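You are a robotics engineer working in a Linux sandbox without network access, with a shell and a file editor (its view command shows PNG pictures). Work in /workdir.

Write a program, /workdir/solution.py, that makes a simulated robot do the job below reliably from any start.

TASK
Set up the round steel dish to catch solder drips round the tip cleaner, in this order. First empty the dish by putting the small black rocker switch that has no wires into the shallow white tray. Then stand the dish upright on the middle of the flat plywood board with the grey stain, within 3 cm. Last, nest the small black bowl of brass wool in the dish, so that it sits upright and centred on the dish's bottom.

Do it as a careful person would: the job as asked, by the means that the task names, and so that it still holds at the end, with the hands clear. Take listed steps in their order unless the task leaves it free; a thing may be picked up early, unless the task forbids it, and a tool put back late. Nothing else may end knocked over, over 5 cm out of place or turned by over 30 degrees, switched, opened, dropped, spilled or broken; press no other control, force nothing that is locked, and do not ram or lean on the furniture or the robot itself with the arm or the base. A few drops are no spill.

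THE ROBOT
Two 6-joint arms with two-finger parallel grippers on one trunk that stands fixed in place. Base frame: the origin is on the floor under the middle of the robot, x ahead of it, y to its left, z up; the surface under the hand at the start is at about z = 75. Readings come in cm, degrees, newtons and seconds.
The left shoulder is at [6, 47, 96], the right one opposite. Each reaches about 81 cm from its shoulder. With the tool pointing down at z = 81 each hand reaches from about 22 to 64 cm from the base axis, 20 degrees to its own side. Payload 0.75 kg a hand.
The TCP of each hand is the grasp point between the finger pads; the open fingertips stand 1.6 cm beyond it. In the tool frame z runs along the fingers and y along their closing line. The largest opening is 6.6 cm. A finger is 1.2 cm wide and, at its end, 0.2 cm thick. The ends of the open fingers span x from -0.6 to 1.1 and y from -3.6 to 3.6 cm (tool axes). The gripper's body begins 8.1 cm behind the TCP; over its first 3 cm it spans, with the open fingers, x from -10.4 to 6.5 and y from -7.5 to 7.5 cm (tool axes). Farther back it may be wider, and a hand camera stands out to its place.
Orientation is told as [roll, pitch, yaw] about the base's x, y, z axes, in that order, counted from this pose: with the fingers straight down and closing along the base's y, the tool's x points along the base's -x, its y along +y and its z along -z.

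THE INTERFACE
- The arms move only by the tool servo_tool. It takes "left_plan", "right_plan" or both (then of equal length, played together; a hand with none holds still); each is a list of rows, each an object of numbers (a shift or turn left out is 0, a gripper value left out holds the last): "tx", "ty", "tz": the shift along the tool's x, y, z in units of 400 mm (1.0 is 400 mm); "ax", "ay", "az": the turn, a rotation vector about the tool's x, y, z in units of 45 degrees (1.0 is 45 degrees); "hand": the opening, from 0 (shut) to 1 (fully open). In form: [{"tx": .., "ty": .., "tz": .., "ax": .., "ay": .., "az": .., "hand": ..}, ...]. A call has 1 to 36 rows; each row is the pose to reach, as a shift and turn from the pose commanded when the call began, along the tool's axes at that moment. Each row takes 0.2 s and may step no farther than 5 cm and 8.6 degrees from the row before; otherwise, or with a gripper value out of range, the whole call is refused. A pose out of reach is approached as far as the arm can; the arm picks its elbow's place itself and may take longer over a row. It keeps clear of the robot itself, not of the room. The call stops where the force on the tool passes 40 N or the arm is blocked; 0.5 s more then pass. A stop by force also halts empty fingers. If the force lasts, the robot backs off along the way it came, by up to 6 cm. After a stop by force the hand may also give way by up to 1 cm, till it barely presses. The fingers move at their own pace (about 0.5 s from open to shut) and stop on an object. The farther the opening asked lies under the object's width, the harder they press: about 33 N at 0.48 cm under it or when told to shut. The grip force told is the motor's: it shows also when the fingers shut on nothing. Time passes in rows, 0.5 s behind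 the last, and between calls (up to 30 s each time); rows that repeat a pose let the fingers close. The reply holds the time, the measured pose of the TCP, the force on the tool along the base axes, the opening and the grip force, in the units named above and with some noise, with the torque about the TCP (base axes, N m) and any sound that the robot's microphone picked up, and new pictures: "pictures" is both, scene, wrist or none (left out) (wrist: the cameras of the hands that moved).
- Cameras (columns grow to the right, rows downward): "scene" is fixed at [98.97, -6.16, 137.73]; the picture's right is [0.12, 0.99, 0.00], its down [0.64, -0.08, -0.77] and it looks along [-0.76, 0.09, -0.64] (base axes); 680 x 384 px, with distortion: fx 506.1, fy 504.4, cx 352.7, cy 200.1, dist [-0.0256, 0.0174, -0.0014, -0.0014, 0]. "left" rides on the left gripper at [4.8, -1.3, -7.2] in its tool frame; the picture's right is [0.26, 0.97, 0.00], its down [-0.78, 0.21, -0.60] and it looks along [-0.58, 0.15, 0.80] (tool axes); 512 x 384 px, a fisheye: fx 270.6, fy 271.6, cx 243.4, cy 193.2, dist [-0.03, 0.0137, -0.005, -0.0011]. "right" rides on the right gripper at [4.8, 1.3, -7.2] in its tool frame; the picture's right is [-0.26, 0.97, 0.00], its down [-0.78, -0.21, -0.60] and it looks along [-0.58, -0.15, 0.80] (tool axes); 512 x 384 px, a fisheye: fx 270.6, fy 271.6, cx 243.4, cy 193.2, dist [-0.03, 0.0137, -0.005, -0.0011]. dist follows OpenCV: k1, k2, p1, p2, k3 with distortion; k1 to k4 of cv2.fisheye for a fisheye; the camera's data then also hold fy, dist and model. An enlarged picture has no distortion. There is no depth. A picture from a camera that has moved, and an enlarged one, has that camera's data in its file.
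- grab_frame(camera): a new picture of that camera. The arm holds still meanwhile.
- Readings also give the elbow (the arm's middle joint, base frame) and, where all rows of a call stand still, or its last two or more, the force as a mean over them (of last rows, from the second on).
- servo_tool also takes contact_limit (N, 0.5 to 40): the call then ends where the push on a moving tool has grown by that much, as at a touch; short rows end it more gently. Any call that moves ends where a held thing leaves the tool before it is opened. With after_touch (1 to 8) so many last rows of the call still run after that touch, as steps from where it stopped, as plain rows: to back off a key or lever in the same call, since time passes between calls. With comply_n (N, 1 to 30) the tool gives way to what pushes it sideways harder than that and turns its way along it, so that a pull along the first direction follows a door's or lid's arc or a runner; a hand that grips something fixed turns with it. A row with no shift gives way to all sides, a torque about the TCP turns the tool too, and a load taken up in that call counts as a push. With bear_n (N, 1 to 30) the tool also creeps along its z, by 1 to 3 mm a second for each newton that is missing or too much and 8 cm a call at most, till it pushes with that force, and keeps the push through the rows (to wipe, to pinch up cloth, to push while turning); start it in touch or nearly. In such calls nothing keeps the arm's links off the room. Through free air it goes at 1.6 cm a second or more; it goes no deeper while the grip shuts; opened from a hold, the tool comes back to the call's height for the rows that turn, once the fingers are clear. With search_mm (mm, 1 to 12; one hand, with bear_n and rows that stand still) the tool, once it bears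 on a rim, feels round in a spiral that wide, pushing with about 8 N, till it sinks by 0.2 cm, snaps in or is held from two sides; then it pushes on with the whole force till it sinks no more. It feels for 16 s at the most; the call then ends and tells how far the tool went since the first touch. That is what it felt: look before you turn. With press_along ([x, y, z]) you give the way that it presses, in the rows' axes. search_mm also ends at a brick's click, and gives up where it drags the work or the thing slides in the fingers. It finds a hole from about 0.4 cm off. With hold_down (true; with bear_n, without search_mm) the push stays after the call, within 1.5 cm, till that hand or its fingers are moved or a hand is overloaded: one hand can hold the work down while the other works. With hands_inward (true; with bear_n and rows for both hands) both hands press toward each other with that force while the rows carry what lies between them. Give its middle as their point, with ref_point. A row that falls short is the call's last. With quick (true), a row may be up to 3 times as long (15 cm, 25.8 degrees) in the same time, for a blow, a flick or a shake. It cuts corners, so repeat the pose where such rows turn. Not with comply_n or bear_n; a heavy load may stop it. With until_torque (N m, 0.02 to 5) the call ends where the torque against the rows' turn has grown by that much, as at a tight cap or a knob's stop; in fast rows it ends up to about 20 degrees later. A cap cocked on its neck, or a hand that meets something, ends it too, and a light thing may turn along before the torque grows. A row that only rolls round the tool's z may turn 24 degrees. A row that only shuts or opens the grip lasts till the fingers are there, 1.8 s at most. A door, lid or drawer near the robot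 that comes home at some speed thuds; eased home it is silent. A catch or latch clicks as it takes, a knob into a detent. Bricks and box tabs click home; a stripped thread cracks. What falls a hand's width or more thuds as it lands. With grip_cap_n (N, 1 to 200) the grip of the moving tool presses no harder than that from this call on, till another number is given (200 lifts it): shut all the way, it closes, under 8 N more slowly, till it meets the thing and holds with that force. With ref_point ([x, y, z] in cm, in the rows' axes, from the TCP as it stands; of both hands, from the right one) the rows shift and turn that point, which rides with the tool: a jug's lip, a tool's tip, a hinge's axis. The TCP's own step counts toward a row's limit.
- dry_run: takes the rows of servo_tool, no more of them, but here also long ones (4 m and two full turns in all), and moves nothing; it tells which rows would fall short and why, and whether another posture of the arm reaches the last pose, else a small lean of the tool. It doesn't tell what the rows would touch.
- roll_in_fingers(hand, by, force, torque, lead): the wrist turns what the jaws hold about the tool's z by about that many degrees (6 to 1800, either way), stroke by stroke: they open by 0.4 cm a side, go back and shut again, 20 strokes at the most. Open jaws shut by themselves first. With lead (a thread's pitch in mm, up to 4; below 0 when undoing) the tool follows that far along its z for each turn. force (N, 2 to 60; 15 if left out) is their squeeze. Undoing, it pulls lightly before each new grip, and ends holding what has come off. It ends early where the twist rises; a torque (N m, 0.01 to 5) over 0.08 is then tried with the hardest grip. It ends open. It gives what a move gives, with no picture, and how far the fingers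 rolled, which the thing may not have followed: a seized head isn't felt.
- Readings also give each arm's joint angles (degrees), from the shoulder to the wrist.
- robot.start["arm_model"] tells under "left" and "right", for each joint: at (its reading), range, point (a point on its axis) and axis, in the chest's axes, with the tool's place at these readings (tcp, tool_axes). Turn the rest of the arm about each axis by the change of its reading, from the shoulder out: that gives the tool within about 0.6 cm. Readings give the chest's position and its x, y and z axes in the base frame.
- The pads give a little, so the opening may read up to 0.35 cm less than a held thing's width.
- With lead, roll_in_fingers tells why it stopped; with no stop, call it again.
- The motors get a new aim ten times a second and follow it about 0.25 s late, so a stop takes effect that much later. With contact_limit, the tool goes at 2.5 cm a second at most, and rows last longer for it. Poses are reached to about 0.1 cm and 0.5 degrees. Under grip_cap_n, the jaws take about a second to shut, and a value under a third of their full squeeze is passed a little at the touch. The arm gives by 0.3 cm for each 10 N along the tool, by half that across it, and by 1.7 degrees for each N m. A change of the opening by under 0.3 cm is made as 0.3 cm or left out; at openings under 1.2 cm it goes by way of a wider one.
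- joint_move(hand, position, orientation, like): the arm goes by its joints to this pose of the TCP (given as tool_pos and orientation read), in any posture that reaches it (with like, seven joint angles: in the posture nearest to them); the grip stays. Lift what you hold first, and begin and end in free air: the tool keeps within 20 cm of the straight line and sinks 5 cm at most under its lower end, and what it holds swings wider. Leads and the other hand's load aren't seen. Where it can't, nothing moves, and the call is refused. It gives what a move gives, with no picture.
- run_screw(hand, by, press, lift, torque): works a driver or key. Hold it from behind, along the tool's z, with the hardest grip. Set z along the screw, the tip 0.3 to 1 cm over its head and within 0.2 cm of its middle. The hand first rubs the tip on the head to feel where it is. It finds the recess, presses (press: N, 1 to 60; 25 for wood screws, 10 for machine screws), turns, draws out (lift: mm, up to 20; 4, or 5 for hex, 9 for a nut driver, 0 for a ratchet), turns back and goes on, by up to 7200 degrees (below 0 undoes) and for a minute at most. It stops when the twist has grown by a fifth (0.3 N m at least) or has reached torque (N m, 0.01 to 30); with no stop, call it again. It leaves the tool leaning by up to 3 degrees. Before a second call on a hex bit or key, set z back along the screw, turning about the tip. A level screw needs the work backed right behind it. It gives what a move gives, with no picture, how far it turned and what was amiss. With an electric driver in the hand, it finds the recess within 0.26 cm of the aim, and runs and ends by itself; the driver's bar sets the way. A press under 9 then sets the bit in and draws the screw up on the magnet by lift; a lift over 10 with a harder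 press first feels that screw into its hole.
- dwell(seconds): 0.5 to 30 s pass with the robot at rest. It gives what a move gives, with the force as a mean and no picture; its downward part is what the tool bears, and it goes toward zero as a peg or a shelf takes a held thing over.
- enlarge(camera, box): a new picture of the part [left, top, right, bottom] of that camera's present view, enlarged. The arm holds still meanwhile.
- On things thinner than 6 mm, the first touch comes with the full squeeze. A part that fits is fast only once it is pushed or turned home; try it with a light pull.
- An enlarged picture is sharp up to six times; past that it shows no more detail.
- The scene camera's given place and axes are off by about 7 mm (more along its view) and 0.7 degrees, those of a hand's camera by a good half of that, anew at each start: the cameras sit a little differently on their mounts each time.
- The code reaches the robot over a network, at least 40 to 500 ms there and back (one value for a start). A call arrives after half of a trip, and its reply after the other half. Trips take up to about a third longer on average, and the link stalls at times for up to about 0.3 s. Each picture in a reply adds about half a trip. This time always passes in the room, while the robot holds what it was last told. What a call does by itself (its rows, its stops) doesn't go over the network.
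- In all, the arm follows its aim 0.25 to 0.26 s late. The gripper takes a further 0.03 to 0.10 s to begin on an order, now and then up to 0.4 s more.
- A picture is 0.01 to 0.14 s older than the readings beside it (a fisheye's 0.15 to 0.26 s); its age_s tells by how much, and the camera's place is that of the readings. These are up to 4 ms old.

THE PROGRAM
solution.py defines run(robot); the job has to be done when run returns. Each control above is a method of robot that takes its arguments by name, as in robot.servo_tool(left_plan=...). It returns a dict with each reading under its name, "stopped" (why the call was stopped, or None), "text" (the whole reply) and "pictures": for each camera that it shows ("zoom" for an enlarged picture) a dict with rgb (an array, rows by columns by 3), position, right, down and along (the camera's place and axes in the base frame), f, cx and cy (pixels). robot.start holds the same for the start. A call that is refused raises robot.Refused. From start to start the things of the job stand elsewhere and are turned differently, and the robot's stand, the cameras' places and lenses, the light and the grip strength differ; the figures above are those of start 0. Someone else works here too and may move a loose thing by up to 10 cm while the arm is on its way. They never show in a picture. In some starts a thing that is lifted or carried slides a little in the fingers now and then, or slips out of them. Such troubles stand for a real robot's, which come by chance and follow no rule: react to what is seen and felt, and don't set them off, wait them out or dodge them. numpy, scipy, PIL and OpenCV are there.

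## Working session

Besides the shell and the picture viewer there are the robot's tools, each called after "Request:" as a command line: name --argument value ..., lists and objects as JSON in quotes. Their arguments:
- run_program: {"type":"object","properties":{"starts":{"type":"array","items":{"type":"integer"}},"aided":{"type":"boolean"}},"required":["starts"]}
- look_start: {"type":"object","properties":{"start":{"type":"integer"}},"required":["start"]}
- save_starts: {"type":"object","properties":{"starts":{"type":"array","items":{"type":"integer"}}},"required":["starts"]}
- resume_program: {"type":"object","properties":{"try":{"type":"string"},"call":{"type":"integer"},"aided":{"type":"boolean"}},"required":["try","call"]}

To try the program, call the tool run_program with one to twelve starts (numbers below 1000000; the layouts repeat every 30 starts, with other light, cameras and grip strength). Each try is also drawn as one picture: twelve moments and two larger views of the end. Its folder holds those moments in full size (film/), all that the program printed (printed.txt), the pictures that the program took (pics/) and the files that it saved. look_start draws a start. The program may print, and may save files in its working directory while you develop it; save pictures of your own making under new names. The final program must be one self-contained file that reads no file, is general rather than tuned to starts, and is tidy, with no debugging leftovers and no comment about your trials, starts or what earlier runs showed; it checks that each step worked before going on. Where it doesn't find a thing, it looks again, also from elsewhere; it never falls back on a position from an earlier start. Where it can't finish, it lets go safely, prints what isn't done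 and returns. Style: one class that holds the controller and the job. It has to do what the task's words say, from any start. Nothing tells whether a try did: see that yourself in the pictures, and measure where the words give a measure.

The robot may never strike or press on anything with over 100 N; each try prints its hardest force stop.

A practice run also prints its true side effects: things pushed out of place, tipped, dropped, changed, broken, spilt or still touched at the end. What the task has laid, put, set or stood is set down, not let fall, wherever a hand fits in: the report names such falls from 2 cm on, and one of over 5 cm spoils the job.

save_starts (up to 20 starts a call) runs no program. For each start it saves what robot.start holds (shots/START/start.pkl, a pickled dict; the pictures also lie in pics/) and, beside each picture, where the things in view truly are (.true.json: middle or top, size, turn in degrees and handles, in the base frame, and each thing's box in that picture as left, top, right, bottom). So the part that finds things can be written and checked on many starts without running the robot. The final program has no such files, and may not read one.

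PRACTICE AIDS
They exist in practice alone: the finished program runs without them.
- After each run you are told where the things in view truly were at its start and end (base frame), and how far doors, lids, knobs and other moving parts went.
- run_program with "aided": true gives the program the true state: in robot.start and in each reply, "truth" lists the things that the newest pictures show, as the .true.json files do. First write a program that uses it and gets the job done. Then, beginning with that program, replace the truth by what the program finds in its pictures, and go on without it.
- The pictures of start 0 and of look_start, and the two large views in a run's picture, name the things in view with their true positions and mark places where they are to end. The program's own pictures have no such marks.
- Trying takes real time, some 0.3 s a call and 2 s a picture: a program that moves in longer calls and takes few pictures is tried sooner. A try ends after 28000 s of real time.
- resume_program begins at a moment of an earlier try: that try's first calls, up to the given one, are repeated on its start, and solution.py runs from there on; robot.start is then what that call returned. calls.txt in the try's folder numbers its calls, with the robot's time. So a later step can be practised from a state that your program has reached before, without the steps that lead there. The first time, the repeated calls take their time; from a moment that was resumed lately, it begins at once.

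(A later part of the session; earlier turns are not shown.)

```bash
cd /workdir && sed -n 1,420p solution.py
```

```text
"""Set up the steel dish to catch solder drips round the tip cleaner.

The switch goes from the dish into the tray, the dish onto the middle of the
board, and the bowl of brass wool into the dish.

Lengths are in cm and angles in degrees. A pose is a 4 x 4 matrix in the base
frame; the pose of a thing is that of the middle of its underside.
"""
from itertools import cycle, product
from types import SimpleNamespace

import cv2
import numpy as np
from scipy.optimize import least_squares, lsq_linear
from scipy.spatial.transform import Rotation

HANDS = ("left", "right")
OTHER = {"left": "right", "right": "left"}
SIDE = {"left": 1, "right": -1}
JOINTS = [0, 1, 3, 4, 5, 6]
UP = np.array([0.0, 0.0, 1.0])
TABLE = 75.0

# The widest opening, the length from the wrist to the TCP and the elbow's least bend.
OPEN = 6.6
HAND = 20.0
STRAIGHTEST = 14.0

# The middle and the depth of the bench that the hands reach, the middles of its
# quarters and how far to look round each.
BENCH = np.array([45.0, 1.0, TABLE])
BENCH_X = (24.0, 64.0)
QUARTERS = np.array([(x, y, TABLE) for x in (31, 52) for y in (20, -15)])
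WIDE = 20.0

# Where a parked arm's TCP, wrist and elbow are, seen from its shoulder.
PARKED = np.array([(26.0, 0, 6), (26, 0, 26), (12, 0, 27)])

# What goes onto or into what, in this order.
STEPS = {"switch": "tray", "dish": "board", "bowl": "dish"}

# size: the radius or half sides. top, near, floor: the heights of the top edge, of
# the edge that bounds the thing on the camera's side and of its bearing face.
# taper: how much narrower it gets for each cm down. look: how it differs from the
# wooden table. level: the least of that measure just inside its outline. slack: by
# how many times a picture's noise its edges may be off. proof: the share of its
# outline that has to agree for it to be believed at a new place.
THINGS = {
    "board": SimpleNamespace(size=(11.0, 7.5), top=1.8, near=1.8, floor=1.8, taper=0.0,
                             look="light", level=0.8, slack=4.0, proof=0.8),
    "tray": SimpleNamespace(size=(5.5, 4.25), top=1.6, near=1.55, floor=0.4, taper=0.3,
                            look="grey", level=0.2, slack=4.0, proof=0.8),
    "dish": SimpleNamespace(size=(5.47,), top=4.1, near=4.1, floor=0.4, taper=0.19,
                            look="grey", level=0.1, slack=4.0, proof=0.83),
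    "bowl": SimpleNamespace(size=(3.0,), top=2.8, near=0.0, floor=2.8, taper=0.0,
                            look="dark", level=-0.6, slack=2.0, proof=0.7),
    "switch": SimpleNamespace(size=(1.16,), top=2.0, near=0.7, floor=2.0, taper=0.18,
                              look="dark", level=-0.45, slack=2.0, proof=0.72),
}

# The bowl also shows by its mouth, and at any tilt by the wire frame of its edges.
MOUTH = SimpleNamespace(size=(2.92,), top=2.8, near=2.8, taper=0.0, look="brass", level=1.2)
WIRE = SimpleNamespace(look="detail")

# The step in a colour measure that makes a clear edge.
CONTRAST = 0.12

# The tilts and headings at which to look for a fallen bowl; its outline is alike from both ends.
FALLEN = [(tip, yaw)
          for tip, count in ((90, 32), (105, 24), (120, 24), (135, 18), (150, 12), (165, 6), (180, 1))
          for yaw in np.arange(0, 180 if tip == 90 else 360, 360 / count)]

# What turns the bowl over in its own frame, and the tilts at which to let go of it when it is held
# from its top, its side or its underside; from these it settles a quarter turn nearer upright.
FLIP = np.array([[1.0, 0, 0, 0], [0, -1, 0, 0], [0, 0, -1, MOUTH.top], [0, 0, 0, 1]])
LET_GO = [(0,), (35, 45, 55), (90, 104)]

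# The opening that goes round each thing, the force that holds it, and the
# openings that show it to be held.
GRIPS = {
    "switch": SimpleNamespace(opening=3.2, force=12, held=(1.2, 2.7)),
    "dish": SimpleNamespace(opening=2.6, force=200, held=(0.06, 1.2)),
    "bowl": SimpleNamespace(opening=OPEN, force=20, held=(2.0, 6.4)),
}

# How far short of a grasp the hand stops to look.
APPROACH = (10, 4.5, 2.5, 0)

# How far off centre the dish and the bowl may stand.
CENTRED = {"dish": 1.5, "bowl": 0.55}

# A place that both hands reach, the cost of setting a thing down there on its
# way, and the cost from which on a pose can't be taken.
BETWEEN = np.array([41.0, 0.0, TABLE])
DETOUR = 6.0
HOPELESS = 16.0

# What each hand looks at to calibrate, how far short of it, and with what roll.
STATIONS = {
    "left": [("tray", 6, 0), ("board", 26, -35), ("dish", 6, 35), ("dish", 30, 0), ("bowl", 6, -20)],
    "right": [("board", 22, 0), ("bowl", 6, 35), ("dish", 32, -35), ("dish", 6, 0), ("board", 6, 20)],
}

# How far the joints' zeros and the scene camera's pose may be off.
JOINT_DOUBT = np.array([1.2, 0.4, 0.4, 3.0, 1.0, 3.0])
SCENE_DOUBT = np.array([1.0, 1.0, 1.0, 0.7, 0.7, 0.7])

# Friction holds each joint this far behind its aim. The shoulder's lag grows with
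# its angle: the table gives angles, and the lag there while it falls and rises.
LAG = np.array([0.1, 0.0, 0.15, 0.12, 0.17, 0.15])
SHOULDER_LAG = ([-10, 19, 40, 60], [-0.9, -1.2, -2.2, -2.4], [0.8, 0.8, 0.3, 0.25])

# The upward force (N) that this friction alone shows while a hand sinks.
DRAG = 4.0

# The point between the pads that grips, in the tool's frame.
PADS = np.array([0.25, 0.0, 0.7])

# The open finger on the tool's +y side: the edges that the hand's camera sees,
# and corners that enclose its blade and its root.
FINGER_EDGES = [
    ((1.587, 5.049, -1.989), (0.890, 3.700, 1.352), 14),
    ((0.601, 3.300, 1.692), (0.101, 3.300, 1.698), 5),
    ((-0.245, 3.326, 1.414), (-1.788, 3.738, -2.996), 16),
]
FINGER_TIP = [(-0.15, 3.3, 1.7), (0.85, 3.3, 1.7), (0.85, 3.55, 1.7), (-0.15, 3.55, 1.7)]
FINGER_MIDDLE = [(-1.8, 3.75, -3.0), (-1.8, 5.45, -3.0), (2.0, 4.0, -3.0), (1.85, 5.45, -3.0)]
FINGER_ROOT = [(2.2, 4.2, -4.4), (2.2, 6.6, -4.4), (-1.8, 4.4, -7.5), (-1.8, 7.2, -7.5)]

# The gripper's body and its camera, as the middles and half sides of boxes.
BODY = [((0, 0, -9.0), (3.0, 7.5, 2.0)), ((-2, 0, -11.0), (8.5, 3.0, 4.0))]
CORNERS = np.array(np.meshgrid([-1, 1], [-1, 1], [-1, 1])).reshape(3, -1).T


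def frame(shift=(0, 0, 0), turn=(0, 0, 0)):
    """The pose with this place and this rotation vector."""
    pose = np.eye(4)
    pose[:3, :3] = cv2.Rodrigues(np.radians(np.array(turn, float)))[0]
    pose[:3, 3] = shift
    return pose


def nudged(pose, change):
    """The pose shifted, and turned about its own place, along the base axes."""
    result = frame(turn=change[3:]) @ pose
    result[:3, 3] = pose[:3, 3] + change[:3]
    return result


def difference(pose, start):
    """The change that nudges start into pose."""
    turn = Rotation.from_matrix(pose[:3, :3] @ start[:3, :3].T).as_rotvec(degrees=True)
    return np.r_[pose[:3, 3] - start[:3, 3], turn]


def apply(pose, points):
    """These points of a pose's own frame in the frame that the pose is given in."""
    return np.asarray(points, float) @ pose[:3, :3].T + pose[:3, 3]


def pointing(point, heading, lean, roll=0.0):
    """The tool's pose with the fingers down, leaning towards heading."""
    return frame(point, heading * UP) @ frame(turn=(0, 180 - lean, 0)) @ frame(turn=roll * UP)


def tilt(pose):
    """How far a pose is from upright."""
    return np.degrees(np.arccos(np.clip(pose[2, 2], -1, 1)))


def turns(grasp):
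    """Quarter turns from a thing's top to where it is grasped: 1 at its side, 2 at its underside."""
    return 1 + round(grasp[2, 2])


def unit(vectors):
    return vectors / (np.linalg.norm(vectors, axis=-1, keepdims=True) + 1e-9)


def filled(corners):
    """Points spread through the convex body with these corners."""
    first, second = np.triu_indices(len(corners), 1)
    shares = np.linspace(0, 1, 7)[:, None, None]
    return (corners[first] * shares + corners[second] * (1 - shares)).reshape(-1, 3)


def sample(image, pixels):
    """The image's interpolated values at these pixels; 0 outside it."""
    pixels = np.clip(pixels, -1e4, 1e4).astype(np.float32)
    return cv2.remap(image, pixels, None, cv2.INTER_LINEAR)


def nearest(image, pixels):
    """The image's values at the pixels nearest to these."""
    cells = np.clip(np.rint(pixels), 0, np.subtract(image.shape[::-1], 1)).astype(int)
    return image[cells[..., 1], cells[..., 0]]


class DripCatcher:
    """Controller and job."""

    def __init__(self, robot):
        self.robot = robot
        self.reading = robot.start
        self.arms = {hand: self.read_arm(hand) for hand in HANDS}
        self.rest = {hand: self.parking(hand) for hand in HANDS}
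        self.way = {hand: np.zeros(6) for hand in HANDS}
        self.aim = {hand: self.told_pose(hand) for hand in HANDS}
        self.mount = {hand: np.eye(4) for hand in HANDS}
        self.error = {camera: np.zeros(6) for camera in HANDS + ("scene",)}
        self.place = {}
        self.held = {}
        self.done = set()
        self.dropped = set()

    # ------------------------------------------------------------ arm model

    def read_arm(self, hand):
        """An arm's six moving joints and its tool in the base frame."""
        model = self.robot.start["arm_model"][hand]
        chest = np.array(self.robot.start["chest position"])
        axes = np.array(model["axis"])[JOINTS]
        tool = frame(chest + model["tcp"])
        tool[:3, :3] = Rotation.from_matrix(np.array(model["tool_axes"]).T).as_matrix()
        limits = np.array(model["range"])[JOINTS] + [1.0, -1.0]
        limits[2, 0] = STRAIGHTEST
        return SimpleNamespace(
            at=np.array(model["at"])[JOINTS], limits=limits.T,
            axes=axes / np.linalg.norm(axes, axis=1, keepdims=True),
            points=np.array(model["point"])[JOINTS] + chest, tool=tool)

    def angles(self, hand):
        return np.array(self.reading[hand + "_joint angles"])[JOINTS]

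    def forward(self, hand, angles):
        """The tool's pose at these joint angles, and the joints' axes and places."""
        arm, link, axes, points = self.arms[hand], np.eye(4), [], []
        for axis, point, angle in zip(arm.axes, arm.points, angles - arm.at):
            axes.append(link[:3, :3] @ axis)
            points.append(apply(link, point))
            joint = frame(turn=axis * angle)
            joint[:3, 3] = point - joint[:3, :3] @ point
            link = link @ joint
        return link @ arm.tool, np.array(axes), np.array(points)

    def inverse(self, hand, goal, angles):
        """The joint angles near the given ones that bring the tool closest to goal."""
        for _ in range(30):
            pose, axes, points = self.forward(hand, angles)
            jacobian = np.c_[np.radians(np.cross(axes, pose[:3, 3] - points)), axes]
            bounds = np.clip(self.arms[hand].limits - angles, -20, 20)
            step = lsq_linear(jacobian.T, difference(goal, pose), bounds, "bvls").x
            angles = angles + step
            if np.abs(step).max() < 0.005:
                break
        return angles

    def told_pose(self, hand):
        """The tool's pose as the robot reads it."""
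        pose = frame(self.reading[hand + "_tool_pos"])
        turn = Rotation.from_euler("xyz", self.reading[hand + "_orientation"], degrees=True)
        pose[:3, :3] = turn.as_matrix() @ np.diag([-1.0, 1.0, -1.0])
        return pose

    def correction(self, hand, angles, error):
        """What takes a told pose to the true one if the joint readings are off by error."""
        true, told = self.forward(hand, angles + error)[0], self.forward(hand, angles)[0]
        return true @ np.linalg.inv(told)

    def tool(self, hand):
        """The tool's calibrated pose."""
        return self.correction(hand, self.angles(hand), self.error[hand]) @ self.told_pose(hand)

    def opening(self, hand):
        return self.reading[hand + "_grip_width"]

    # --------------------------------------------------------------- motion

    @staticmethod
    def lag(angles, way):
        """How far the joints trail their aims after moving this way (1 up, -1 down)."""
        falling, rising = (np.interp(angles[1], SHOULDER_LAG[0], lags) for lags in SHOULDER_LAG[1:])
        lag = LAG * way
        lag[1] = np.interp(way[1], [-1, 1], [falling, rising])
        return lag

    def led(self, hand, angles, way):
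        """The aim that brings an arm to these joint angles when it moves this way."""
        return self.forward(hand, angles + self.lag(angles, way))[0]

    def follow(self, hand, poses):
        """Run the tool through these poses, leading each joint by its lag. False if stopped."""
        error, angles, way, aims = self.error[hand], self.angles(hand), self.way[hand], [self.aim[hand]]
        offset = difference(aims[0], self.led(hand, angles, way))
        for pose in poses:
            step = self.inverse(hand, pose, angles + error) - error - angles
            step[np.abs(step) < np.where(step * way > 0, 0.02, 0.1)] = 0
            angles, way = angles + step, np.where(step == 0, way, np.sign(step))
            aim = nudged(self.led(hand, angles, way), offset)
            last, stride = aims[-1], difference(aim, aims[-1])
            count = int(max(np.linalg.norm(stride[:3]) / 4, np.linalg.norm(stride[3:]) / 7)) + 1
            aims += [nudged(last, stride * (part + 1) / count) for part in range(count)]
        self.way[hand] = way
        return self.send(hand, aims[1:])

    def send(self, hand, aims):
        """Command these poses, one a row. False if the arm is stopped or falls short."""
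        for first in range(0, len(aims), 36):
            origin, rows = np.linalg.inv(self.aim[hand]), []
            for aim in aims[first:first + 36]:
                values = difference(origin @ aim, np.eye(4)) / [40, 40, 40, 45, 45, 45]
                rows.append(dict(zip(("tx", "ty", "tz", "ax", "ay", "az"), values.tolist())))
            self.reading, self.aim[hand] = self.robot.servo_tool(**{hand + "_plan": rows}), aim
            if self.reading["stopped"] or "out of reach" in self.reading["text"]:
                self.aim[hand], self.way[hand] = self.told_pose(hand), np.zeros(6)
                return False
        return True

    def line(self, hand, goal, pace):
        """Poses from here to goal that start and end gently, at most pace (cm) apart."""
        start = self.tool(hand)
        change = difference(goal, start)
        length = max(np.linalg.norm(change[:3]), np.linalg.norm(change[3:]) / 2.5)
        share = np.linspace(0, 1, int(1.5 * length / pace) + 3)[1:]
        return [nudged(start, change * s * s * (3 - 2 * s)) for s in share]

    def trim(self, hand, goal, depth=0.2):
        """Close in on goal by swinging the wrist alone, which moves most finely."""
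        for _ in range(6):
            tool = self.tool(hand)
            x, y, z = apply(np.linalg.inv(tool), goal[:3, 3])
            if np.hypot(x, y) < 0.1 and abs(z) < depth:
                return True
            swing = frame(-HAND * UP, np.degrees([-y, x, 0]) / HAND) @ frame(HAND * UP)
            pose = tool @ swing if abs(z) < depth and np.hypot(x, y) < 0.6 else goal
            if np.linalg.norm([x, y, z]) > 1.5 or not self.follow(hand, [pose] * 2):
                return False
        return np.linalg.norm(self.tool(hand)[:3, 3] - goal[:3, 3]) < 2 * depth

    def move(self, hand, goal, pace=2.0):
        return self.follow(hand, self.line(hand, goal, pace))

    def grip(self, hand, width, force=200):
        rows = [{"hand": width / OPEN}] * 2
        self.reading = self.robot.servo_tool(**{hand + "_plan": rows}, grip_cap_n=force)

    def strain(self, hand, pose):
        """How awkward a pose is for an arm: about 0 when easy, over 10 when out of reach."""
        arm = self.arms[hand]
        upper, fore, tool = np.linalg.norm(
            np.diff(np.vstack([arm.points[[1, 2, 4]], arm.tool[:3, 3]]), axis=0), axis=1)
        x, y, z = apply(pose, -tool * UP) - arm.points[1]
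        span = np.linalg.norm([x, y, z])
        inner = np.array([span ** 2 + upper ** 2 - fore ** 2, span ** 2 + fore ** 2 - upper ** 2])
        inner = np.arccos(np.minimum(inner / (2 * span * np.array([upper, fore])), 1.0))
        lift, slope = np.degrees(inner + np.arcsin(z / span) * np.array([1, -1]))
        heading = frame(turn=np.degrees(np.arctan2(y, x)) * UP)
        ahead, aside, above = (heading @ frame(turn=(0, slope, 0)))[:3, :3].T @ pose[:3, 2]
        bend, twist = np.degrees([np.arccos(ahead), np.arctan2(aside, -above)])
        roll = np.degrees(np.arccos(np.clip(-heading[:3, 0] @ pose[:3, 0], -1, 1)))
        slack = upper + fore - span
        excess = [(3.3 - slack) / 0.7, (6 - slack) / 3, (15 - lift) / 2, (22 - bend) / 8,
                  (bend - 105) / 5, abs(twist) / 50, roll / 150, (roll - 105) / 10]
        return (np.maximum(excess, 0) ** 2).sum()

    def heading(self, hand, point):
        """The direction of point as seen from an arm's shoulder."""
        x, y, _ = point - self.arms[hand].points[1]
        return np.degrees(np.arctan2(y, x))

    def withdraw(self, hand):
        """Draw the hand back along its fingers till it is above all things."""
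        tool = self.tool(hand)
        if tool[2, 3] < TABLE + 10:
            self.move(hand, tool @ frame(UP * (TABLE + 11 - tool[2, 3]) / min(tool[2, 2], -0.6)), 0.8)

    def parking(self, hand):
        """The pose at rest in which an arm hides least of the bench from the scene camera."""
        eye, options = np.array(self.robot.start["pictures"]["scene"]["position"]), []
        sights = unit(filled(BENCH + 1.5 * (QUARTERS - BENCH)) - eye)
        for heading in -SIDE[hand] * np.array([40, 80, 0]):
            arm = apply(frame(self.arms[hand].points[1], heading * UP), PARKED)
            room = np.linalg.norm(np.cross(filled(arm)[:, None] - eye, sights), axis=-1).min(axis=0)
            options.append((np.mean(room < 8) + 0.03 * (abs(heading) != 40), pointing(arm[0], heading, 0)))
        return min(options, key=lambda option: option[0])[1]

    def park(self, hand):
        """Take the hand out of the other's and the cameras' way."""
        self.withdraw(hand)
        if np.linalg.norm((self.tool(hand) - self.rest[hand])[:3, 3]) > 3:
            self.move(hand, self.rest[hand], 2.5)

    def look_at(self, hand, point, short=6, roll=0):
        """Take a picture of point from high up, with the wrist that much short of it."""
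        self.park(OTHER[hand])
        self.withdraw(hand)
        shoulder, heading = self.arms[hand].points[1], self.heading(hand, point)
        distance = np.linalg.norm((point - shoulder)[:2])
        out = np.clip(distance - short, 28, 52)
        lean = np.clip(np.degrees(np.arctan2(distance - 4 - out, 37)), 0, 28)
        wrist = apply(frame([*shoulder[:2], TABLE + 37], heading * UP), [out, 0, 0])
        self.move(hand, pointing(wrist, heading, lean, roll) @ frame(HAND * UP), 2.5)
        return self.look(hand)

    # -------------------------------------------------------------- cameras

    def make_view(self, camera, picture):
        """A picture with its camera's pose, its colour measures and its usable pixels."""
        told = frame(picture["position"])
        told[:3, :3] = Rotation.from_matrix(
            np.c_[picture["right"], picture["down"], picture["along"]]).as_matrix()
        view = SimpleNamespace(
            camera=camera, told=told, model=picture.get("model"), dist=picture.get("dist"),
            focal=np.array([picture["f"], picture.get("fy", picture["f"])]),
            centre=np.array([picture["cx"], picture["cy"]]),
            angles=self.angles(camera) if camera in HANDS else None)
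        view.pose = self.camera_pose(view, self.error[camera])

        red, green, blue = cv2.split(cv2.GaussianBlur(picture["rgb"].astype(np.float32), (0, 0), 0.8))
        wood = (red > 60) & (green < 0.92 * red) & (blue < 0.8 * green)
```

Request:
run_program --starts '[300,301,302,303,304,305,306,307,308,309]'

```text
start 300: the program ran to its end; ended at 234 s after 134 calls; force stops 0; side effects: none; picture: runs/044_start300/film.png
truly, at the start (base frame, cm): spare rocker switch middle [53.0, 5.0, 76.5], turned -90.0 degrees; sleeve tray top [34.6, 21.7, 75.4], turned -86.0 degrees; steel dish middle [53.0, 5.0, 77.0], turned -90.0 degrees; plywood offcut middle [30.8, -11.1, 75.9], turned -89.0 degrees; brass wool tip cleaner middle [53.5, -13.8, 76.4], turned -64.0 degrees; sleeve tray middle [34.6, 21.7, 75.8], turned -86.0 degrees; wooden stick middle [31.0, 36.0, 75.2], turned -76.0 degrees; spare switch rocker middle [53.0, 5.0, 77.6], turned to -8.0 degrees (shut -8.0, open 8.0); pliers handle middle [36.8, 49.0, 75.5], turned to 41.0 degrees (shut 0.0, open 44.0); tape measure middle [66.0, 8.0, 78.3], turned -80.0 degrees; sponge middle [66.0, -14.0, 76.6]
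truly, at the end (base frame, cm): spare rocker switch middle [34.5, 21.5, 76.5], turned -115.0 degrees; sleeve tray top [34.8, 21.6, 75.4], turned -86.0 degrees; steel dish middle [30.2, -10.9, 78.8], turned -116.0 degrees; plywood offcut middle [30.8, -11.1, 75.9], turned -89.0 degrees; brass wool tip cleaner middle [30.1, -10.9, 78.6], turned -54.0 degrees; spare switch rocker middle [34.5, 21.5, 77.6], turned to -8.0 degrees (shut -8.0, open 8.0); wooden stick middle [31.0, 36.0, 75.2], turned -76.0 degrees; sleeve tray middle [34.8, 21.6, 75.8], turned -86.0 degrees; pliers handle middle [36.8, 49.0, 75.5], turned to 41.0 degrees (shut 0.0, open 44.0); flat-nose pliers middle [37.4, 55.1, 75.6], turned -90.0 degrees; wired switch rocker middle [24.2, 62.1, 76.5], turned to -8.0 degrees (shut -8.0, open 8.0); soldering iron rest middle [55.0, 43.0, 77.7], turned -86.0 degrees; hinged desk lid middle [45.0, -53.0, 72.9], turned to -0.0 degrees (shut 0.0, open 80.0); wired rocker switch middle [24.8, 62.8, 75.9], turned -36.0 degrees; switch wire middle [28.5, 65.6, 75.5]; lamp return wire middle [28.3, 66.1, 75.4]
truly, parts that move: spare switch rocker turns from -8 (shut) to 8 (open) degrees: -8 at the start, -8 to -8 on the way, -8 at the end; pliers handle turns from 0 (shut) to 44 (open) degrees: 41 at the start, 41 to 41 on the way, 41 at the end; wired switch rocker turns from -8 (shut) to 8 (open) degrees: -8 at the start, -8 to -8 on the way, -8 at the end; hinged desk lid turns from 0 (shut) to 80 (open) degrees: -0 at the start, -0 to -0 on the way, -0 at the end; lid stay tube turns from -5 (shut) to 60 (open) degrees: -0.1 at the start, -0.1 to -0.1 on the way, -0.1 at the end
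switch to tray: done
dish to board: done
bowl to dish: done

start 301: the program ran to its end; ended at 236 s after 148 calls; force stops 0; side effects: none; picture: runs/044_start301/film.png
truly, at the start (base frame, cm): spare rocker switch middle [53.0, 10.0, 76.5], turned -90.0 degrees; sleeve tray top [36.1, 26.7, 75.4], turned -158.0 degrees; steel dish middle [53.0, 10.0, 77.0], turned -90.0 degrees; plywood offcut middle [38.0, -1.0, 75.9], turned -90.0 degrees; brass wool tip cleaner middle [54.9, -8.7, 76.4], turned -85.0 degrees; sleeve tray middle [36.1, 26.7, 75.8], turned -158.0 degrees; spare switch rocker middle [53.0, 10.0, 77.6], turned to -8.0 degrees (shut -8.0, open 8.0); wooden stick middle [31.0, 41.0, 75.2], turned -76.0 degrees; tape measure middle [66.0, 13.0, 78.3], turned -80.0 degrees; sponge middle [66.0, -9.0, 76.6]; wax tin middle [66.0, 2.0, 76.0], turned -90.0 degrees; soldering iron rest middle [55.0, 48.0, 77.7], turned -86.0 degrees; pliers handle middle [36.8, 54.0, 75.5], turned to 41.0 degrees (shut 0.0, open 44.0); light bar middle [65.5, 39.5, 75.5], turned -90.0 degrees
truly, at the end (base frame, cm): spare rocker switch middle [35.9, 26.7, 76.5], turned -90.0 degrees; sleeve tray top [36.1, 26.7, 75.4], turned -158.0 degrees; steel dish middle [38.2, -1.0, 78.8], turned -123.0 degrees; plywood offcut middle [38.0, -1.0, 75.9], turned -90.0 degrees; brass wool tip cleaner middle [38.2, -0.9, 78.6], turned -76.0 degrees; spare switch rocker middle [35.9, 26.7, 77.6], turned to -8.0 degrees (shut -8.0, open 8.0); sleeve tray middle [36.1, 26.7, 75.8], turned -158.0 degrees; wooden stick middle [31.0, 41.0, 75.2], turned -76.0 degrees; pliers handle middle [36.8, 54.0, 75.5], turned to 41.0 degrees (shut 0.0,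 open 44.0); hinged desk lid middle [45.0, -48.0, 72.9], turned to -0.0 degrees (shut 0.0, open 80.0); flat-nose pliers middle [37.4, 60.1, 75.6], turned -90.0 degrees; soldering iron rest middle [55.0, 48.0, 77.7], turned -86.0 degrees; wired switch rocker middle [24.2, 67.1, 76.5], turned to -8.0 degrees (shut -8.0, open 8.0); wired rocker switch middle [24.8, 67.8, 75.9], turned -36.0 degrees
truly, parts that move: spare switch rocker turns from -8 (shut) to 8 (open) degrees: -8 at the start, -8 to -8 on the way, -8 at the end; pliers handle turns from 0 (shut) to 44 (open) degrees: 41 at the start, 41 to 41 on the way, 41 at the end; wired switch rocker turns from -8 (shut) to 8 (open) degrees: -8 at the start, -8 to -8 on the way, -8 at the end; hinged desk lid turns from 0 (shut) to 80 (open) degrees: -0 at the start, -0 to -0 on the way, -0 at the end
switch to tray: done
dish to board: done
bowl to dish: done

start 302: the program ran to its end; ended at 229 s after 138 calls; force stops 0; side effects: none; picture: runs/044_start302/film.png
truly, at the start (base frame, cm): spare rocker switch middle [53.0, 10.0, 76.5], turned -90.0 degrees; sleeve tray top [36.0, 22.1, 75.4], turned 108.0 degrees; steel dish middle [53.0, 10.0, 77.0], turned -90.0 degrees; plywood offcut middle [33.2, -4.5, 75.9], turned 120.0 degrees; brass wool tip cleaner middle [51.9, -7.1, 76.4], turned -174.0 degrees; sleeve tray middle [36.0, 22.1, 75.8], turned 108.0 degrees; spare switch rocker middle [53.0, 10.0, 77.6], turned to -8.0 degrees (shut -8.0, open 8.0); wooden stick middle [31.0, 41.0, 75.2], turned -76.0 degrees; sponge middle [66.0, -9.0, 76.6]; wax tin middle [66.0, 2.0, 76.0], turned -90.0 degrees
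truly, at the end (base frame, cm): spare rocker switch middle [35.7, 22.4, 76.5], turned -90.0 degrees; sleeve tray top [36.0, 22.1, 75.4], turned 108.0 degrees; steel dish middle [33.3, -4.7, 78.8], turned -130.0 degrees; plywood offcut middle [33.2, -4.5, 75.9], turned 120.0 degrees; brass wool tip cleaner middle [33.4, -5.0, 78.6], turned 175.0 degrees; spare switch rocker middle [35.7, 22.4, 77.6], turned to -8.0 degrees (shut -8.0, open 8.0); wooden stick middle [31.0, 41.0, 75.2], turned -76.0 degrees; sleeve tray middle [36.0, 22.1, 75.8], turned 108.0 degrees; pliers handle middle [36.8, 54.0, 75.5], turned to 41.0 degrees (shut 0.0, open 44.0); hinged desk lid middle [45.0, -48.0, 72.9], turned to -0.0 degrees (shut 0.0, open 80.0); flat-nose pliers middle [37.4, 60.1, 75.6], turned -90.0 degrees; soldering iron rest middle [55.0, 48.0, 77.7], turned -86.0 degrees
truly, parts that move: spare switch rocker turns from -8 (shut) to 8 (open) degrees: -8 at the start, -8 to -8 on the way, -8 at the end; pliers handle turns from 0 (shut) to 44 (open) degrees: 41 at the start, 41 to 41 on the way, 41 at the end; wired switch rocker turns from -8 (shut) to 8 (open) degrees: -8 at the start, -8 to -8 on the way, -8 at the end; hinged desk lid turns from 0 (shut) to 80 (open) degrees: -0 at the start, -0 to -0 on the way, -0 at the end; lid stay tube turns from -5 (shut) to 60 (open) degrees: -0.1 at the start, -0.1 to -0.1 on the way, -0.1 at the end
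switch to tray: done
dish to board: done
bowl to dish: done

start 303: the program ran to its end; ended at 201 s after 131 calls; force stops 0; side effects: none; picture: runs/044_start303/film.png
truly, at the start (base frame, cm): spare rocker switch middle [53.0, 0.0, 76.5], turned -90.0 degrees; sleeve tray top [34.9, 10.5, 75.4], turned -98.0 degrees; steel dish middle [53.0, 0.0, 77.0], turned -90.0 degrees; plywood offcut middle [35.2, -15.1, 75.9], turned -94.0 degrees; brass wool tip cleaner middle [54.3, -13.6, 76.4], turned -38.0 degrees; sleeve tray middle [34.9, 10.5, 75.8], turned -98.0 degrees; wooden stick middle [31.0, 31.0, 75.2], turned -76.0 degrees; spare switch rocker middle [53.0, 0.0, 77.6], turned to -8.0 degrees (shut -8.0, open 8.0); soldering iron rest middle [55.0, 37.9, 77.7], turned -86.0 degrees; tape measure middle [66.0, 3.0, 78.3], turned -80.0 degrees; pliers handle middle [36.8, 44.0, 75.5], turned to 41.0 degrees (shut 0.0, open 44.0); sponge middle [66.0, -19.0, 76.6]; light bar middle [65.5, 29.5, 75.5], turned -90.0 degrees; wax tin middle [66.0, -8.0, 76.0], turned -90.0 degrees; flat-nose pliers middle [37.4, 50.1, 75.6], turned -90.0 degrees
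truly, at the end (base frame, cm): spare rocker switch middle [34.9, 10.3, 76.5], turned -79.0 degrees; sleeve tray top [34.9, 10.5, 75.4], turned -98.0 degrees; steel dish middle [35.3, -15.0, 78.8], turned -170.0 degrees; plywood offcut middle [35.2, -15.1, 75.9], turned -94.0 degrees; brass wool tip cleaner middle [35.5, -14.9, 78.6], turned -23.0 degrees; wooden stick middle [31.0, 31.0, 75.2], turned -76.0 degrees; pliers handle middle [36.8, 44.0, 75.5], turned to 41.0 degrees (shut 0.0, open 44.0); spare switch rocker middle [34.9, 10.3, 77.6], turned to -8.0 degrees (shut -8.0, open 8.0); sleeve tray middle [34.9, 10.5, 75.8], turned -98.0 degrees; flat-nose pliers middle [37.4, 50.1, 75.6], turned -90.0 degrees; wired rocker switch middle [24.8, 57.8, 75.9], turned -36.0 degrees; soldering iron rest middle [55.0, 37.9, 77.7], turned -86.0 degrees; switch wire middle [28.5, 60.6, 75.5]; hinged desk lid middle [45.0, -58.0, 72.9], turned to -0.0 degrees (shut 0.0, open 80.0)
truly, parts that move: spare switch rocker turns from -8 (shut) to 8 (open) degrees: -8 at the start, -8 to -8 on the way, -8 at the end; pliers handle turns from 0 (shut) to 44 (open) degrees: 41 at the start, 41 to 41 on the way, 41 at the end; wired switch rocker turns from -8 (shut) to 8 (open) degrees: -8 at the start, -8 to -8 on the way, -8 at the end; hinged desk lid turns from 0 (shut) to 80 (open) degrees: -0 at the start, -0 to -0 on the way, -0 at the end
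switch to tray: done
dish to board: done
bowl to dish: done

start 304: the program ran to its end; ended at 213 s after 128 calls; force stops 0; side effects: none; picture: runs/044_start304/film.png
truly, at the start (base frame, cm): spare rocker switch middle [53.0, 10.0, 76.5], turned -90.0 degrees; sleeve tray top [38.0, 24.8, 75.4], turned -75.0 degrees; steel dish middle [53.0, 10.0, 77.0], turned -90.0 degrees; plywood offcut middle [32.7, -4.1, 75.9], turned -89.0 degrees; brass wool tip cleaner middle [53.7, -2.1, 76.4], turned -58.0 degrees; sleeve tray middle [38.0, 24.8, 75.8], turned -75.0 degrees; spare switch rocker middle [53.0, 10.0, 77.6], turned to -8.0 degrees (shut -8.0, open 8.0); wooden stick middle [31.0, 41.0, 75.2], turned -76.0 degrees; tape measure middle [66.0, 13.0, 78.3], turned -80.0 degrees
truly, at the end (base frame, cm): spare rocker switch middle [37.9, 24.8, 76.5], turned -90.0 degrees; sleeve tray top [38.0, 24.8, 75.4], turned -75.0 degrees; steel dish middle [32.7, -3.9, 78.8], turned -123.0 degrees; plywood offcut middle [32.7, -4.1, 75.9], turned -89.0 degrees; brass wool tip cleaner middle [32.8, -3.5, 78.6], turned -42.0 degrees; spare switch rocker middle [37.9, 24.8, 77.6], turned to -8.0 degrees (shut -8.0, open 8.0); wooden stick middle [31.0, 41.0, 75.2], turned -76.0 degrees; sleeve tray middle [38.0, 24.8, 75.8], turned -75.0 degrees; pliers handle middle [36.8, 54.0, 75.5], turned to 41.0 degrees (shut 0.0, open 44.0); flat-nose pliers middle [37.4, 60.1, 75.6], turned -90.0 degrees; soldering iron rest middle [55.0, 47.9, 77.7], turned -86.0 degrees
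truly, parts that move: spare switch rocker turns from -8 (shut) to 8 (open) degrees: -8 at the start, -8 to -8 on the way, -8 at the end; pliers handle turns from 0 (shut) to 44 (open) degrees: 41 at the start, 41 to 41 on the way, 41 at the end; wired switch rocker turns from -8 (shut) to 8 (open) degrees: -8 at the start, -8 to -8 on the way, -8 at the end; hinged desk lid turns from 0 (shut) to 80 (open) degrees: -0 at the start, -0 to -0 on the way, -0 at the end; lid stay tube turns from -5 (shut) to 60 (open) degrees: -0.1 at the start, -0.1 to -0.1 on the way, -0.1 at the end
switch to tray: done
dish to board: done
bowl to dish: done

start 305: the program ran to its end; ended at 222 s after 139 calls; force stops 0; side effects: none; picture: runs/044_start305/film.png
truly, at the start (base frame, cm): spare rocker switch middle [53.0, 0.0, 76.5], turned -90.0 degrees; sleeve tray top [37.1, 11.7, 75.4], turned -143.0 degrees; steel dish middle [53.0, 0.0, 77.0], turned -90.0 degrees; plywood offcut middle [33.4, -8.0, 75.9], turned -6.0 degrees; brass wool tip cleaner middle [51.1, -21.5, 76.4], turned 179.0 degrees; sleeve tray middle [37.1, 11.7, 75.8], turned -143.0 degrees; wooden stick middle [31.0, 31.0, 75.2], turned -76.0 degrees; spare switch rocker middle [53.0, 0.0, 77.6], turned to -8.0 degrees (shut -8.0, open 8.0)
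truly, at the end (base frame, cm): spare rocker switch middle [37.1, 11.7, 76.5], turned -78.0 degrees; sleeve tray top [37.1, 11.7, 75.4], turned -143.0 degrees; steel dish middle [35.7, -14.6, 78.8], turned -112.0 degrees; plywood offcut middle [35.8, -14.4, 75.9], turned -6.0 degrees; brass wool tip cleaner middle [35.7, -14.4, 78.6], turned -167.0 degrees; wooden stick middle [31.0, 31.0, 75.2], turned -76.0 degrees; pliers handle middle [36.8, 44.0, 75.5], turned to 41.0 degrees (shut 0.0, open 44.0); spare switch rocker middle [37.1, 11.7, 77.6], turned to -8.0 degrees (shut -8.0, open 8.0); sleeve tray middle [37.1, 11.7, 75.8], turned -143.0 degrees; flat-nose pliers middle [37.4, 50.1, 75.6], turned -90.0 degrees; soldering iron rest middle [55.0, 37.9, 77.7], turned -86.0 degrees; hinged desk lid middle [45.0, -58.0, 72.9], turned to -0.0 degrees (shut 0.0, open 80.0)
truly, parts that move: spare switch rocker turns from -8 (shut) to 8 (open) degrees: -8 at the start, -8 to -8 on the way, -8 at the end; pliers handle turns from 0 (shut) to 44 (open) degrees: 41 at the start, 41 to 41 on the way, 41 at the end; wired switch rocker turns from -8 (shut) to 8 (open) degrees: -8 at the start, -8 to -8 on the way, -8 at the end; hinged desk lid turns from 0 (shut) to 80 (open) degrees: -0 at the start, -0 to -0 on the way, -0 at the end
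switch to tray: done
dish to board: done
bowl to dish: done

start 306: the program ran to its end; ended at 239 s after 140 calls; force stops 0; side effects: none; picture: runs/044_start306/film.png
truly, at the start (base frame, cm): spare rocker switch middle [53.0, 0.0, 76.5], turned -90.0 degrees; sleeve tray top [36.3, 8.2, 75.4], turned -9.0 degrees; steel dish middle [53.0, 0.0, 77.0], turned -90.0 degrees; plywood offcut middle [34.0, -11.5, 75.9], turned -108.0 degrees; brass wool tip cleaner middle [54.8, -21.6, 76.4], turned -160.0 degrees; sleeve tray middle [36.3, 8.2, 75.8], turned -9.0 degrees; spare switch rocker middle [53.0, 0.0, 77.6], turned to -8.0 degrees (shut -8.0, open 8.0); wooden stick middle [31.0, 31.0, 75.2], turned -76.0 degrees; tape measure middle [66.0, 3.0, 78.3], turned -80.0 degrees; sponge middle [66.0, -19.0, 76.6]; wax tin middle [66.0, -8.0, 76.0], turned -90.0 degrees
truly, at the end (base frame, cm): spare rocker switch middle [36.2, 8.3, 76.5], turned -77.0 degrees; sleeve tray top [36.3, 8.3, 75.4], turned -9.0 degrees; steel dish middle [34.2, -11.6, 78.8], turned 24.0 degrees; plywood offcut middle [34.0, -11.5, 75.9], turned -108.0 degrees; brass wool tip cleaner middle [34.3, -11.5, 78.6], turned -145.0 degrees; wooden stick middle [31.0, 31.0, 75.2], turned -76.0 degrees; pliers handle middle [36.8, 44.0, 75.5], turned to 41.0 degrees (shut 0.0, open 44.0); spare switch rocker middle [36.2, 8.3, 77.6], turned to -8.0 degrees (shut -8.0, open 8.0); flat-nose pliers middle [37.4, 50.1, 75.6], turned -90.0 degrees; sleeve tray middle [36.3, 8.3, 75.8], turned -9.0 degrees; soldering iron rest middle [55.0, 38.0, 77.7], turned -86.0 degrees; hinged desk lid middle [45.0, -58.0, 72.9], turned to -0.0 degrees (shut 0.0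, open 80.0)
truly, parts that move: spare switch rocker turns from -8 (shut) to 8 (open) degrees: -8 at the start, -8 to -8 on the way, -8 at the end; pliers handle turns from 0 (shut) to 44 (open) degrees: 41 at the start, 41 to 41 on the way, 41 at the end; wired switch rocker turns from -8 (shut) to 8 (open) degrees: -8 at the start, -8 to -8 on the way, -8 at the end; hinged desk lid turns from 0 (shut) to 80 (open) degrees: -0 at the start, -0 to -0 on the way, -0 at the end; lid stay tube turns from -5 (shut) to 60 (open) degrees: -0.1 at the start, -0.1 to -0.1 on the way, -0.1 at the end
switch to tray: done
dish to board: done
bowl to dish: done

start 307: the program ran to its end; ended at 264 s after 155 calls; force stops 0; side effects: none; picture: runs/044_start307/film.png
truly, at the start (base frame, cm): spare rocker switch middle [53.0, 5.0, 76.5], turned -90.0 degrees; sleeve tray top [37.0, 17.9, 75.4], turned 117.0 degrees; steel dish middle [53.0, 5.0, 77.0], turned -90.0 degrees; plywood offcut middle [32.6, -11.3, 75.9], turned 0.0 degrees; brass wool tip cleaner middle [54.0, -12.4, 76.4], turned -28.0 degrees; sleeve tray middle [37.0, 17.9, 75.8], turned 117.0 degrees; spare switch rocker middle [53.0, 5.0, 77.6], turned to -8.0 degrees (shut -8.0, open 8.0); wooden stick middle [31.0, 36.0, 75.2], turned -76.0 degrees
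truly, at the end (base frame, cm): spare rocker switch middle [36.5, 18.0, 76.5], turned -79.0 degrees; sleeve tray top [37.0, 17.9, 75.4], turned 117.0 degrees; steel dish middle [32.6, -11.2, 78.8], turned -120.0 degrees; plywood offcut middle [32.6, -11.3, 75.9], turned 0.0 degrees; brass wool tip cleaner middle [32.6, -11.0, 78.6], turned -16.0 degrees; wooden stick middle [31.0, 36.0, 75.2], turned -76.0 degrees; spare switch rocker middle [36.5, 18.0, 77.6], turned to -8.0 degrees (shut -8.0, open 8.0); sleeve tray middle [37.0, 17.9, 75.8], turned 117.0 degrees; pliers handle middle [36.8, 49.0, 75.5], turned to 41.0 degrees (shut 0.0, open 44.0); flat-nose pliers middle [37.4, 55.1, 75.6], turned -90.0 degrees; soldering iron rest middle [55.0, 43.0, 77.7], turned -86.0 degrees; wired rocker switch middle [24.8, 62.8, 75.9], turned -36.0 degrees; hinged desk lid middle [45.0, -53.0, 72.9], turned to -0.0 degrees (shut 0.0, open 80.0)
truly, parts that move: spare switch rocker turns from -8 (shut) to 8 (open) degrees: -8 at the start, -8 to -8 on the way, -8 at the end; pliers handle turns from 0 (shut) to 44 (open) degrees: 41 at the start, 41 to 41 on the way, 41 at the end; wired switch rocker turns from -8 (shut) to 8 (open) degrees: -8 at the start, -8 to -8 on the way, -8 at the end; hinged desk lid turns from 0 (shut) to 80 (open) degrees: -0 at the start, -0 to -0 on the way, -0 at the end; lid stay tube turns from -5 (shut) to 60 (open) degrees: -0.1 at the start, -0.1 to -0.1 on the way, -0.1 at the end
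switch to tray: done
dish to board: done
bowl to dish: done

start 308: the program ran to its end; ended at 234 s after 129 calls; force stops 0; side effects: none; picture: runs/044_start308/film.png
truly, at the start (base frame, cm): spare rocker switch middle [53.0, 5.0, 76.5], turned -90.0 degrees; sleeve tray top [39.1, 18.5, 75.4], turned 38.0 degrees; steel dish middle [53.0, 5.0, 77.0], turned -90.0 degrees; plywood offcut middle [34.8, -6.8, 75.9], turned -74.0 degrees; brass wool tip cleaner middle [53.6, -7.7, 76.4], turned 41.0 degrees; sleeve tray middle [39.1, 18.5, 75.8], turned 38.0 degrees; wooden stick middle [31.0, 36.0, 75.2], turned -76.0 degrees; spare switch rocker middle [53.0, 5.0, 77.6], turned to -8.0 degrees (shut -8.0, open 8.0); sponge middle [66.0, -14.0, 76.6]
truly, at the end (base frame, cm): spare rocker switch middle [38.8, 18.6, 76.5], turned -79.0 degrees; sleeve tray top [39.1, 18.5, 75.4], turned 38.0 degrees; steel dish middle [34.9, -7.1, 78.8], turned -134.0 degrees; plywood offcut middle [34.8, -6.8, 75.9], turned -74.0 degrees; brass wool tip cleaner middle [35.2, -7.0, 78.6], turned 45.0 degrees; wooden stick middle [31.0, 36.0, 75.2], turned -76.0 degrees; spare switch rocker middle [38.8, 18.6, 77.6], turned to -8.0 degrees (shut -8.0, open 8.0); sleeve tray middle [39.1, 18.5, 75.8], turned 38.0 degrees; pliers handle middle [36.8, 49.0, 75.5], turned to 41.0 degrees (shut 0.0, open 44.0); flat-nose pliers middle [37.4, 55.1, 75.6], turned -90.0 degrees; soldering iron rest middle [55.0, 43.0, 77.7], turned -86.0 degrees; wired rocker switch middle [24.8, 62.8, 75.9], turned -36.0 degrees; hinged desk lid middle [45.0, -53.0, 72.9], turned to -0.0 degrees (shut 0.0, open 80.0)
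truly, parts that move: spare switch rocker turns from -8 (shut) to 8 (open) degrees: -8 at the start, -8 to -8 on the way, -8 at the end; pliers handle turns from 0 (shut) to 44 (open) degrees: 41 at the start, 41 to 41 on the way, 41 at the end; wired switch rocker turns from -8 (shut) to 8 (open) degrees: -8 at the start, -8 to -8 on the way, -8 at the end; hinged desk lid turns from 0 (shut) to 80 (open) degrees: -0 at the start, -0 to -0 on the way, -0 at the end
switch to tray: done
dish to board: done
bowl to dish: done

start 309: the program ran to its end; ended at 226 s after 137 calls; force stops 0; side effects: none; picture: runs/044_start309/film.png
truly, at the start (base frame, cm): spare rocker switch middle [58.0, 5.0, 76.5], turned -90.0 degrees; sleeve tray top [43.3, 18.7, 75.4], turned -62.0 degrees; steel dish middle [58.0, 5.0, 77.0], turned -90.0 degrees; plywood offcut middle [38.7, -9.0, 75.9], turned 114.0 degrees; brass wool tip cleaner middle [57.8, -17.5, 76.4], turned 2.0 degrees; spare switch rocker middle [58.0, 5.0, 77.6], turned to -8.0 degrees (shut -8.0, open 8.0); sleeve tray middle [43.3, 18.7, 75.8], turned -62.0 degrees; wooden stick middle [36.0, 36.0, 75.2], turned -76.0 degrees; sponge middle [71.0, -14.0, 76.6]; wax tin middle [71.0, -3.0, 76.0], turned -90.0 degrees
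truly, at the end (base frame, cm): spare rocker switch middle [43.5, 18.9, 76.5], turned 174.0 degrees; sleeve tray top [43.3, 18.7, 75.4], turned -62.0 degrees; steel dish middle [38.5, -9.3, 78.8], turned -102.0 degrees; plywood offcut middle [38.7, -9.0, 75.9], turned 114.0 degrees; brass wool tip cleaner middle [38.5, -9.2, 78.6], turned 19.0 degrees; wooden stick middle [36.0, 36.0, 75.2], turned -76.0 degrees; spare switch rocker middle [43.5, 18.9, 77.6], turned to -8.0 degrees (shut -8.0, open 8.0); sleeve tray middle [43.3, 18.7, 75.8], turned -62.0 degrees; pliers handle middle [41.8, 49.0, 75.5], turned to 41.0 degrees (shut 0.0, open 44.0); flat-nose pliers middle [42.4, 55.1, 75.6], turned -90.0 degrees; wired rocker switch middle [29.8, 62.8, 75.9], turned -36.0 degrees; hinged desk lid middle [50.0, -53.0, 72.9], turned to -0.0 degrees (shut 0.0, open 80.0); soldering iron rest middle [60.0, 42.9, 77.7], turned -86.0 degrees
truly, parts that move: spare switch rocker turns from -8 (shut) to 8 (open) degrees: -8 at the start, -8 to -8 on the way, -8 at the end; pliers handle turns from 0 (shut) to 44 (open) degrees: 41 at the start, 41 to 41 on the way, 41 at the end; wired switch rocker turns from -8 (shut) to 8 (open) degrees: -8 at the start, -8 to -8 on the way, -8 at the end; hinged desk lid turns from 0 (shut) to 80 (open) degrees: -0 at the start, -0 to -0 on the way, -0 at the end; lid stay tube turns from -5 (shut) to 60 (open) degrees: -0.1 at the start, -0.1 to -0.1 on the way, -0.1 at the end
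switch to tray: done
dish to board: done
bowl to dish: done
```

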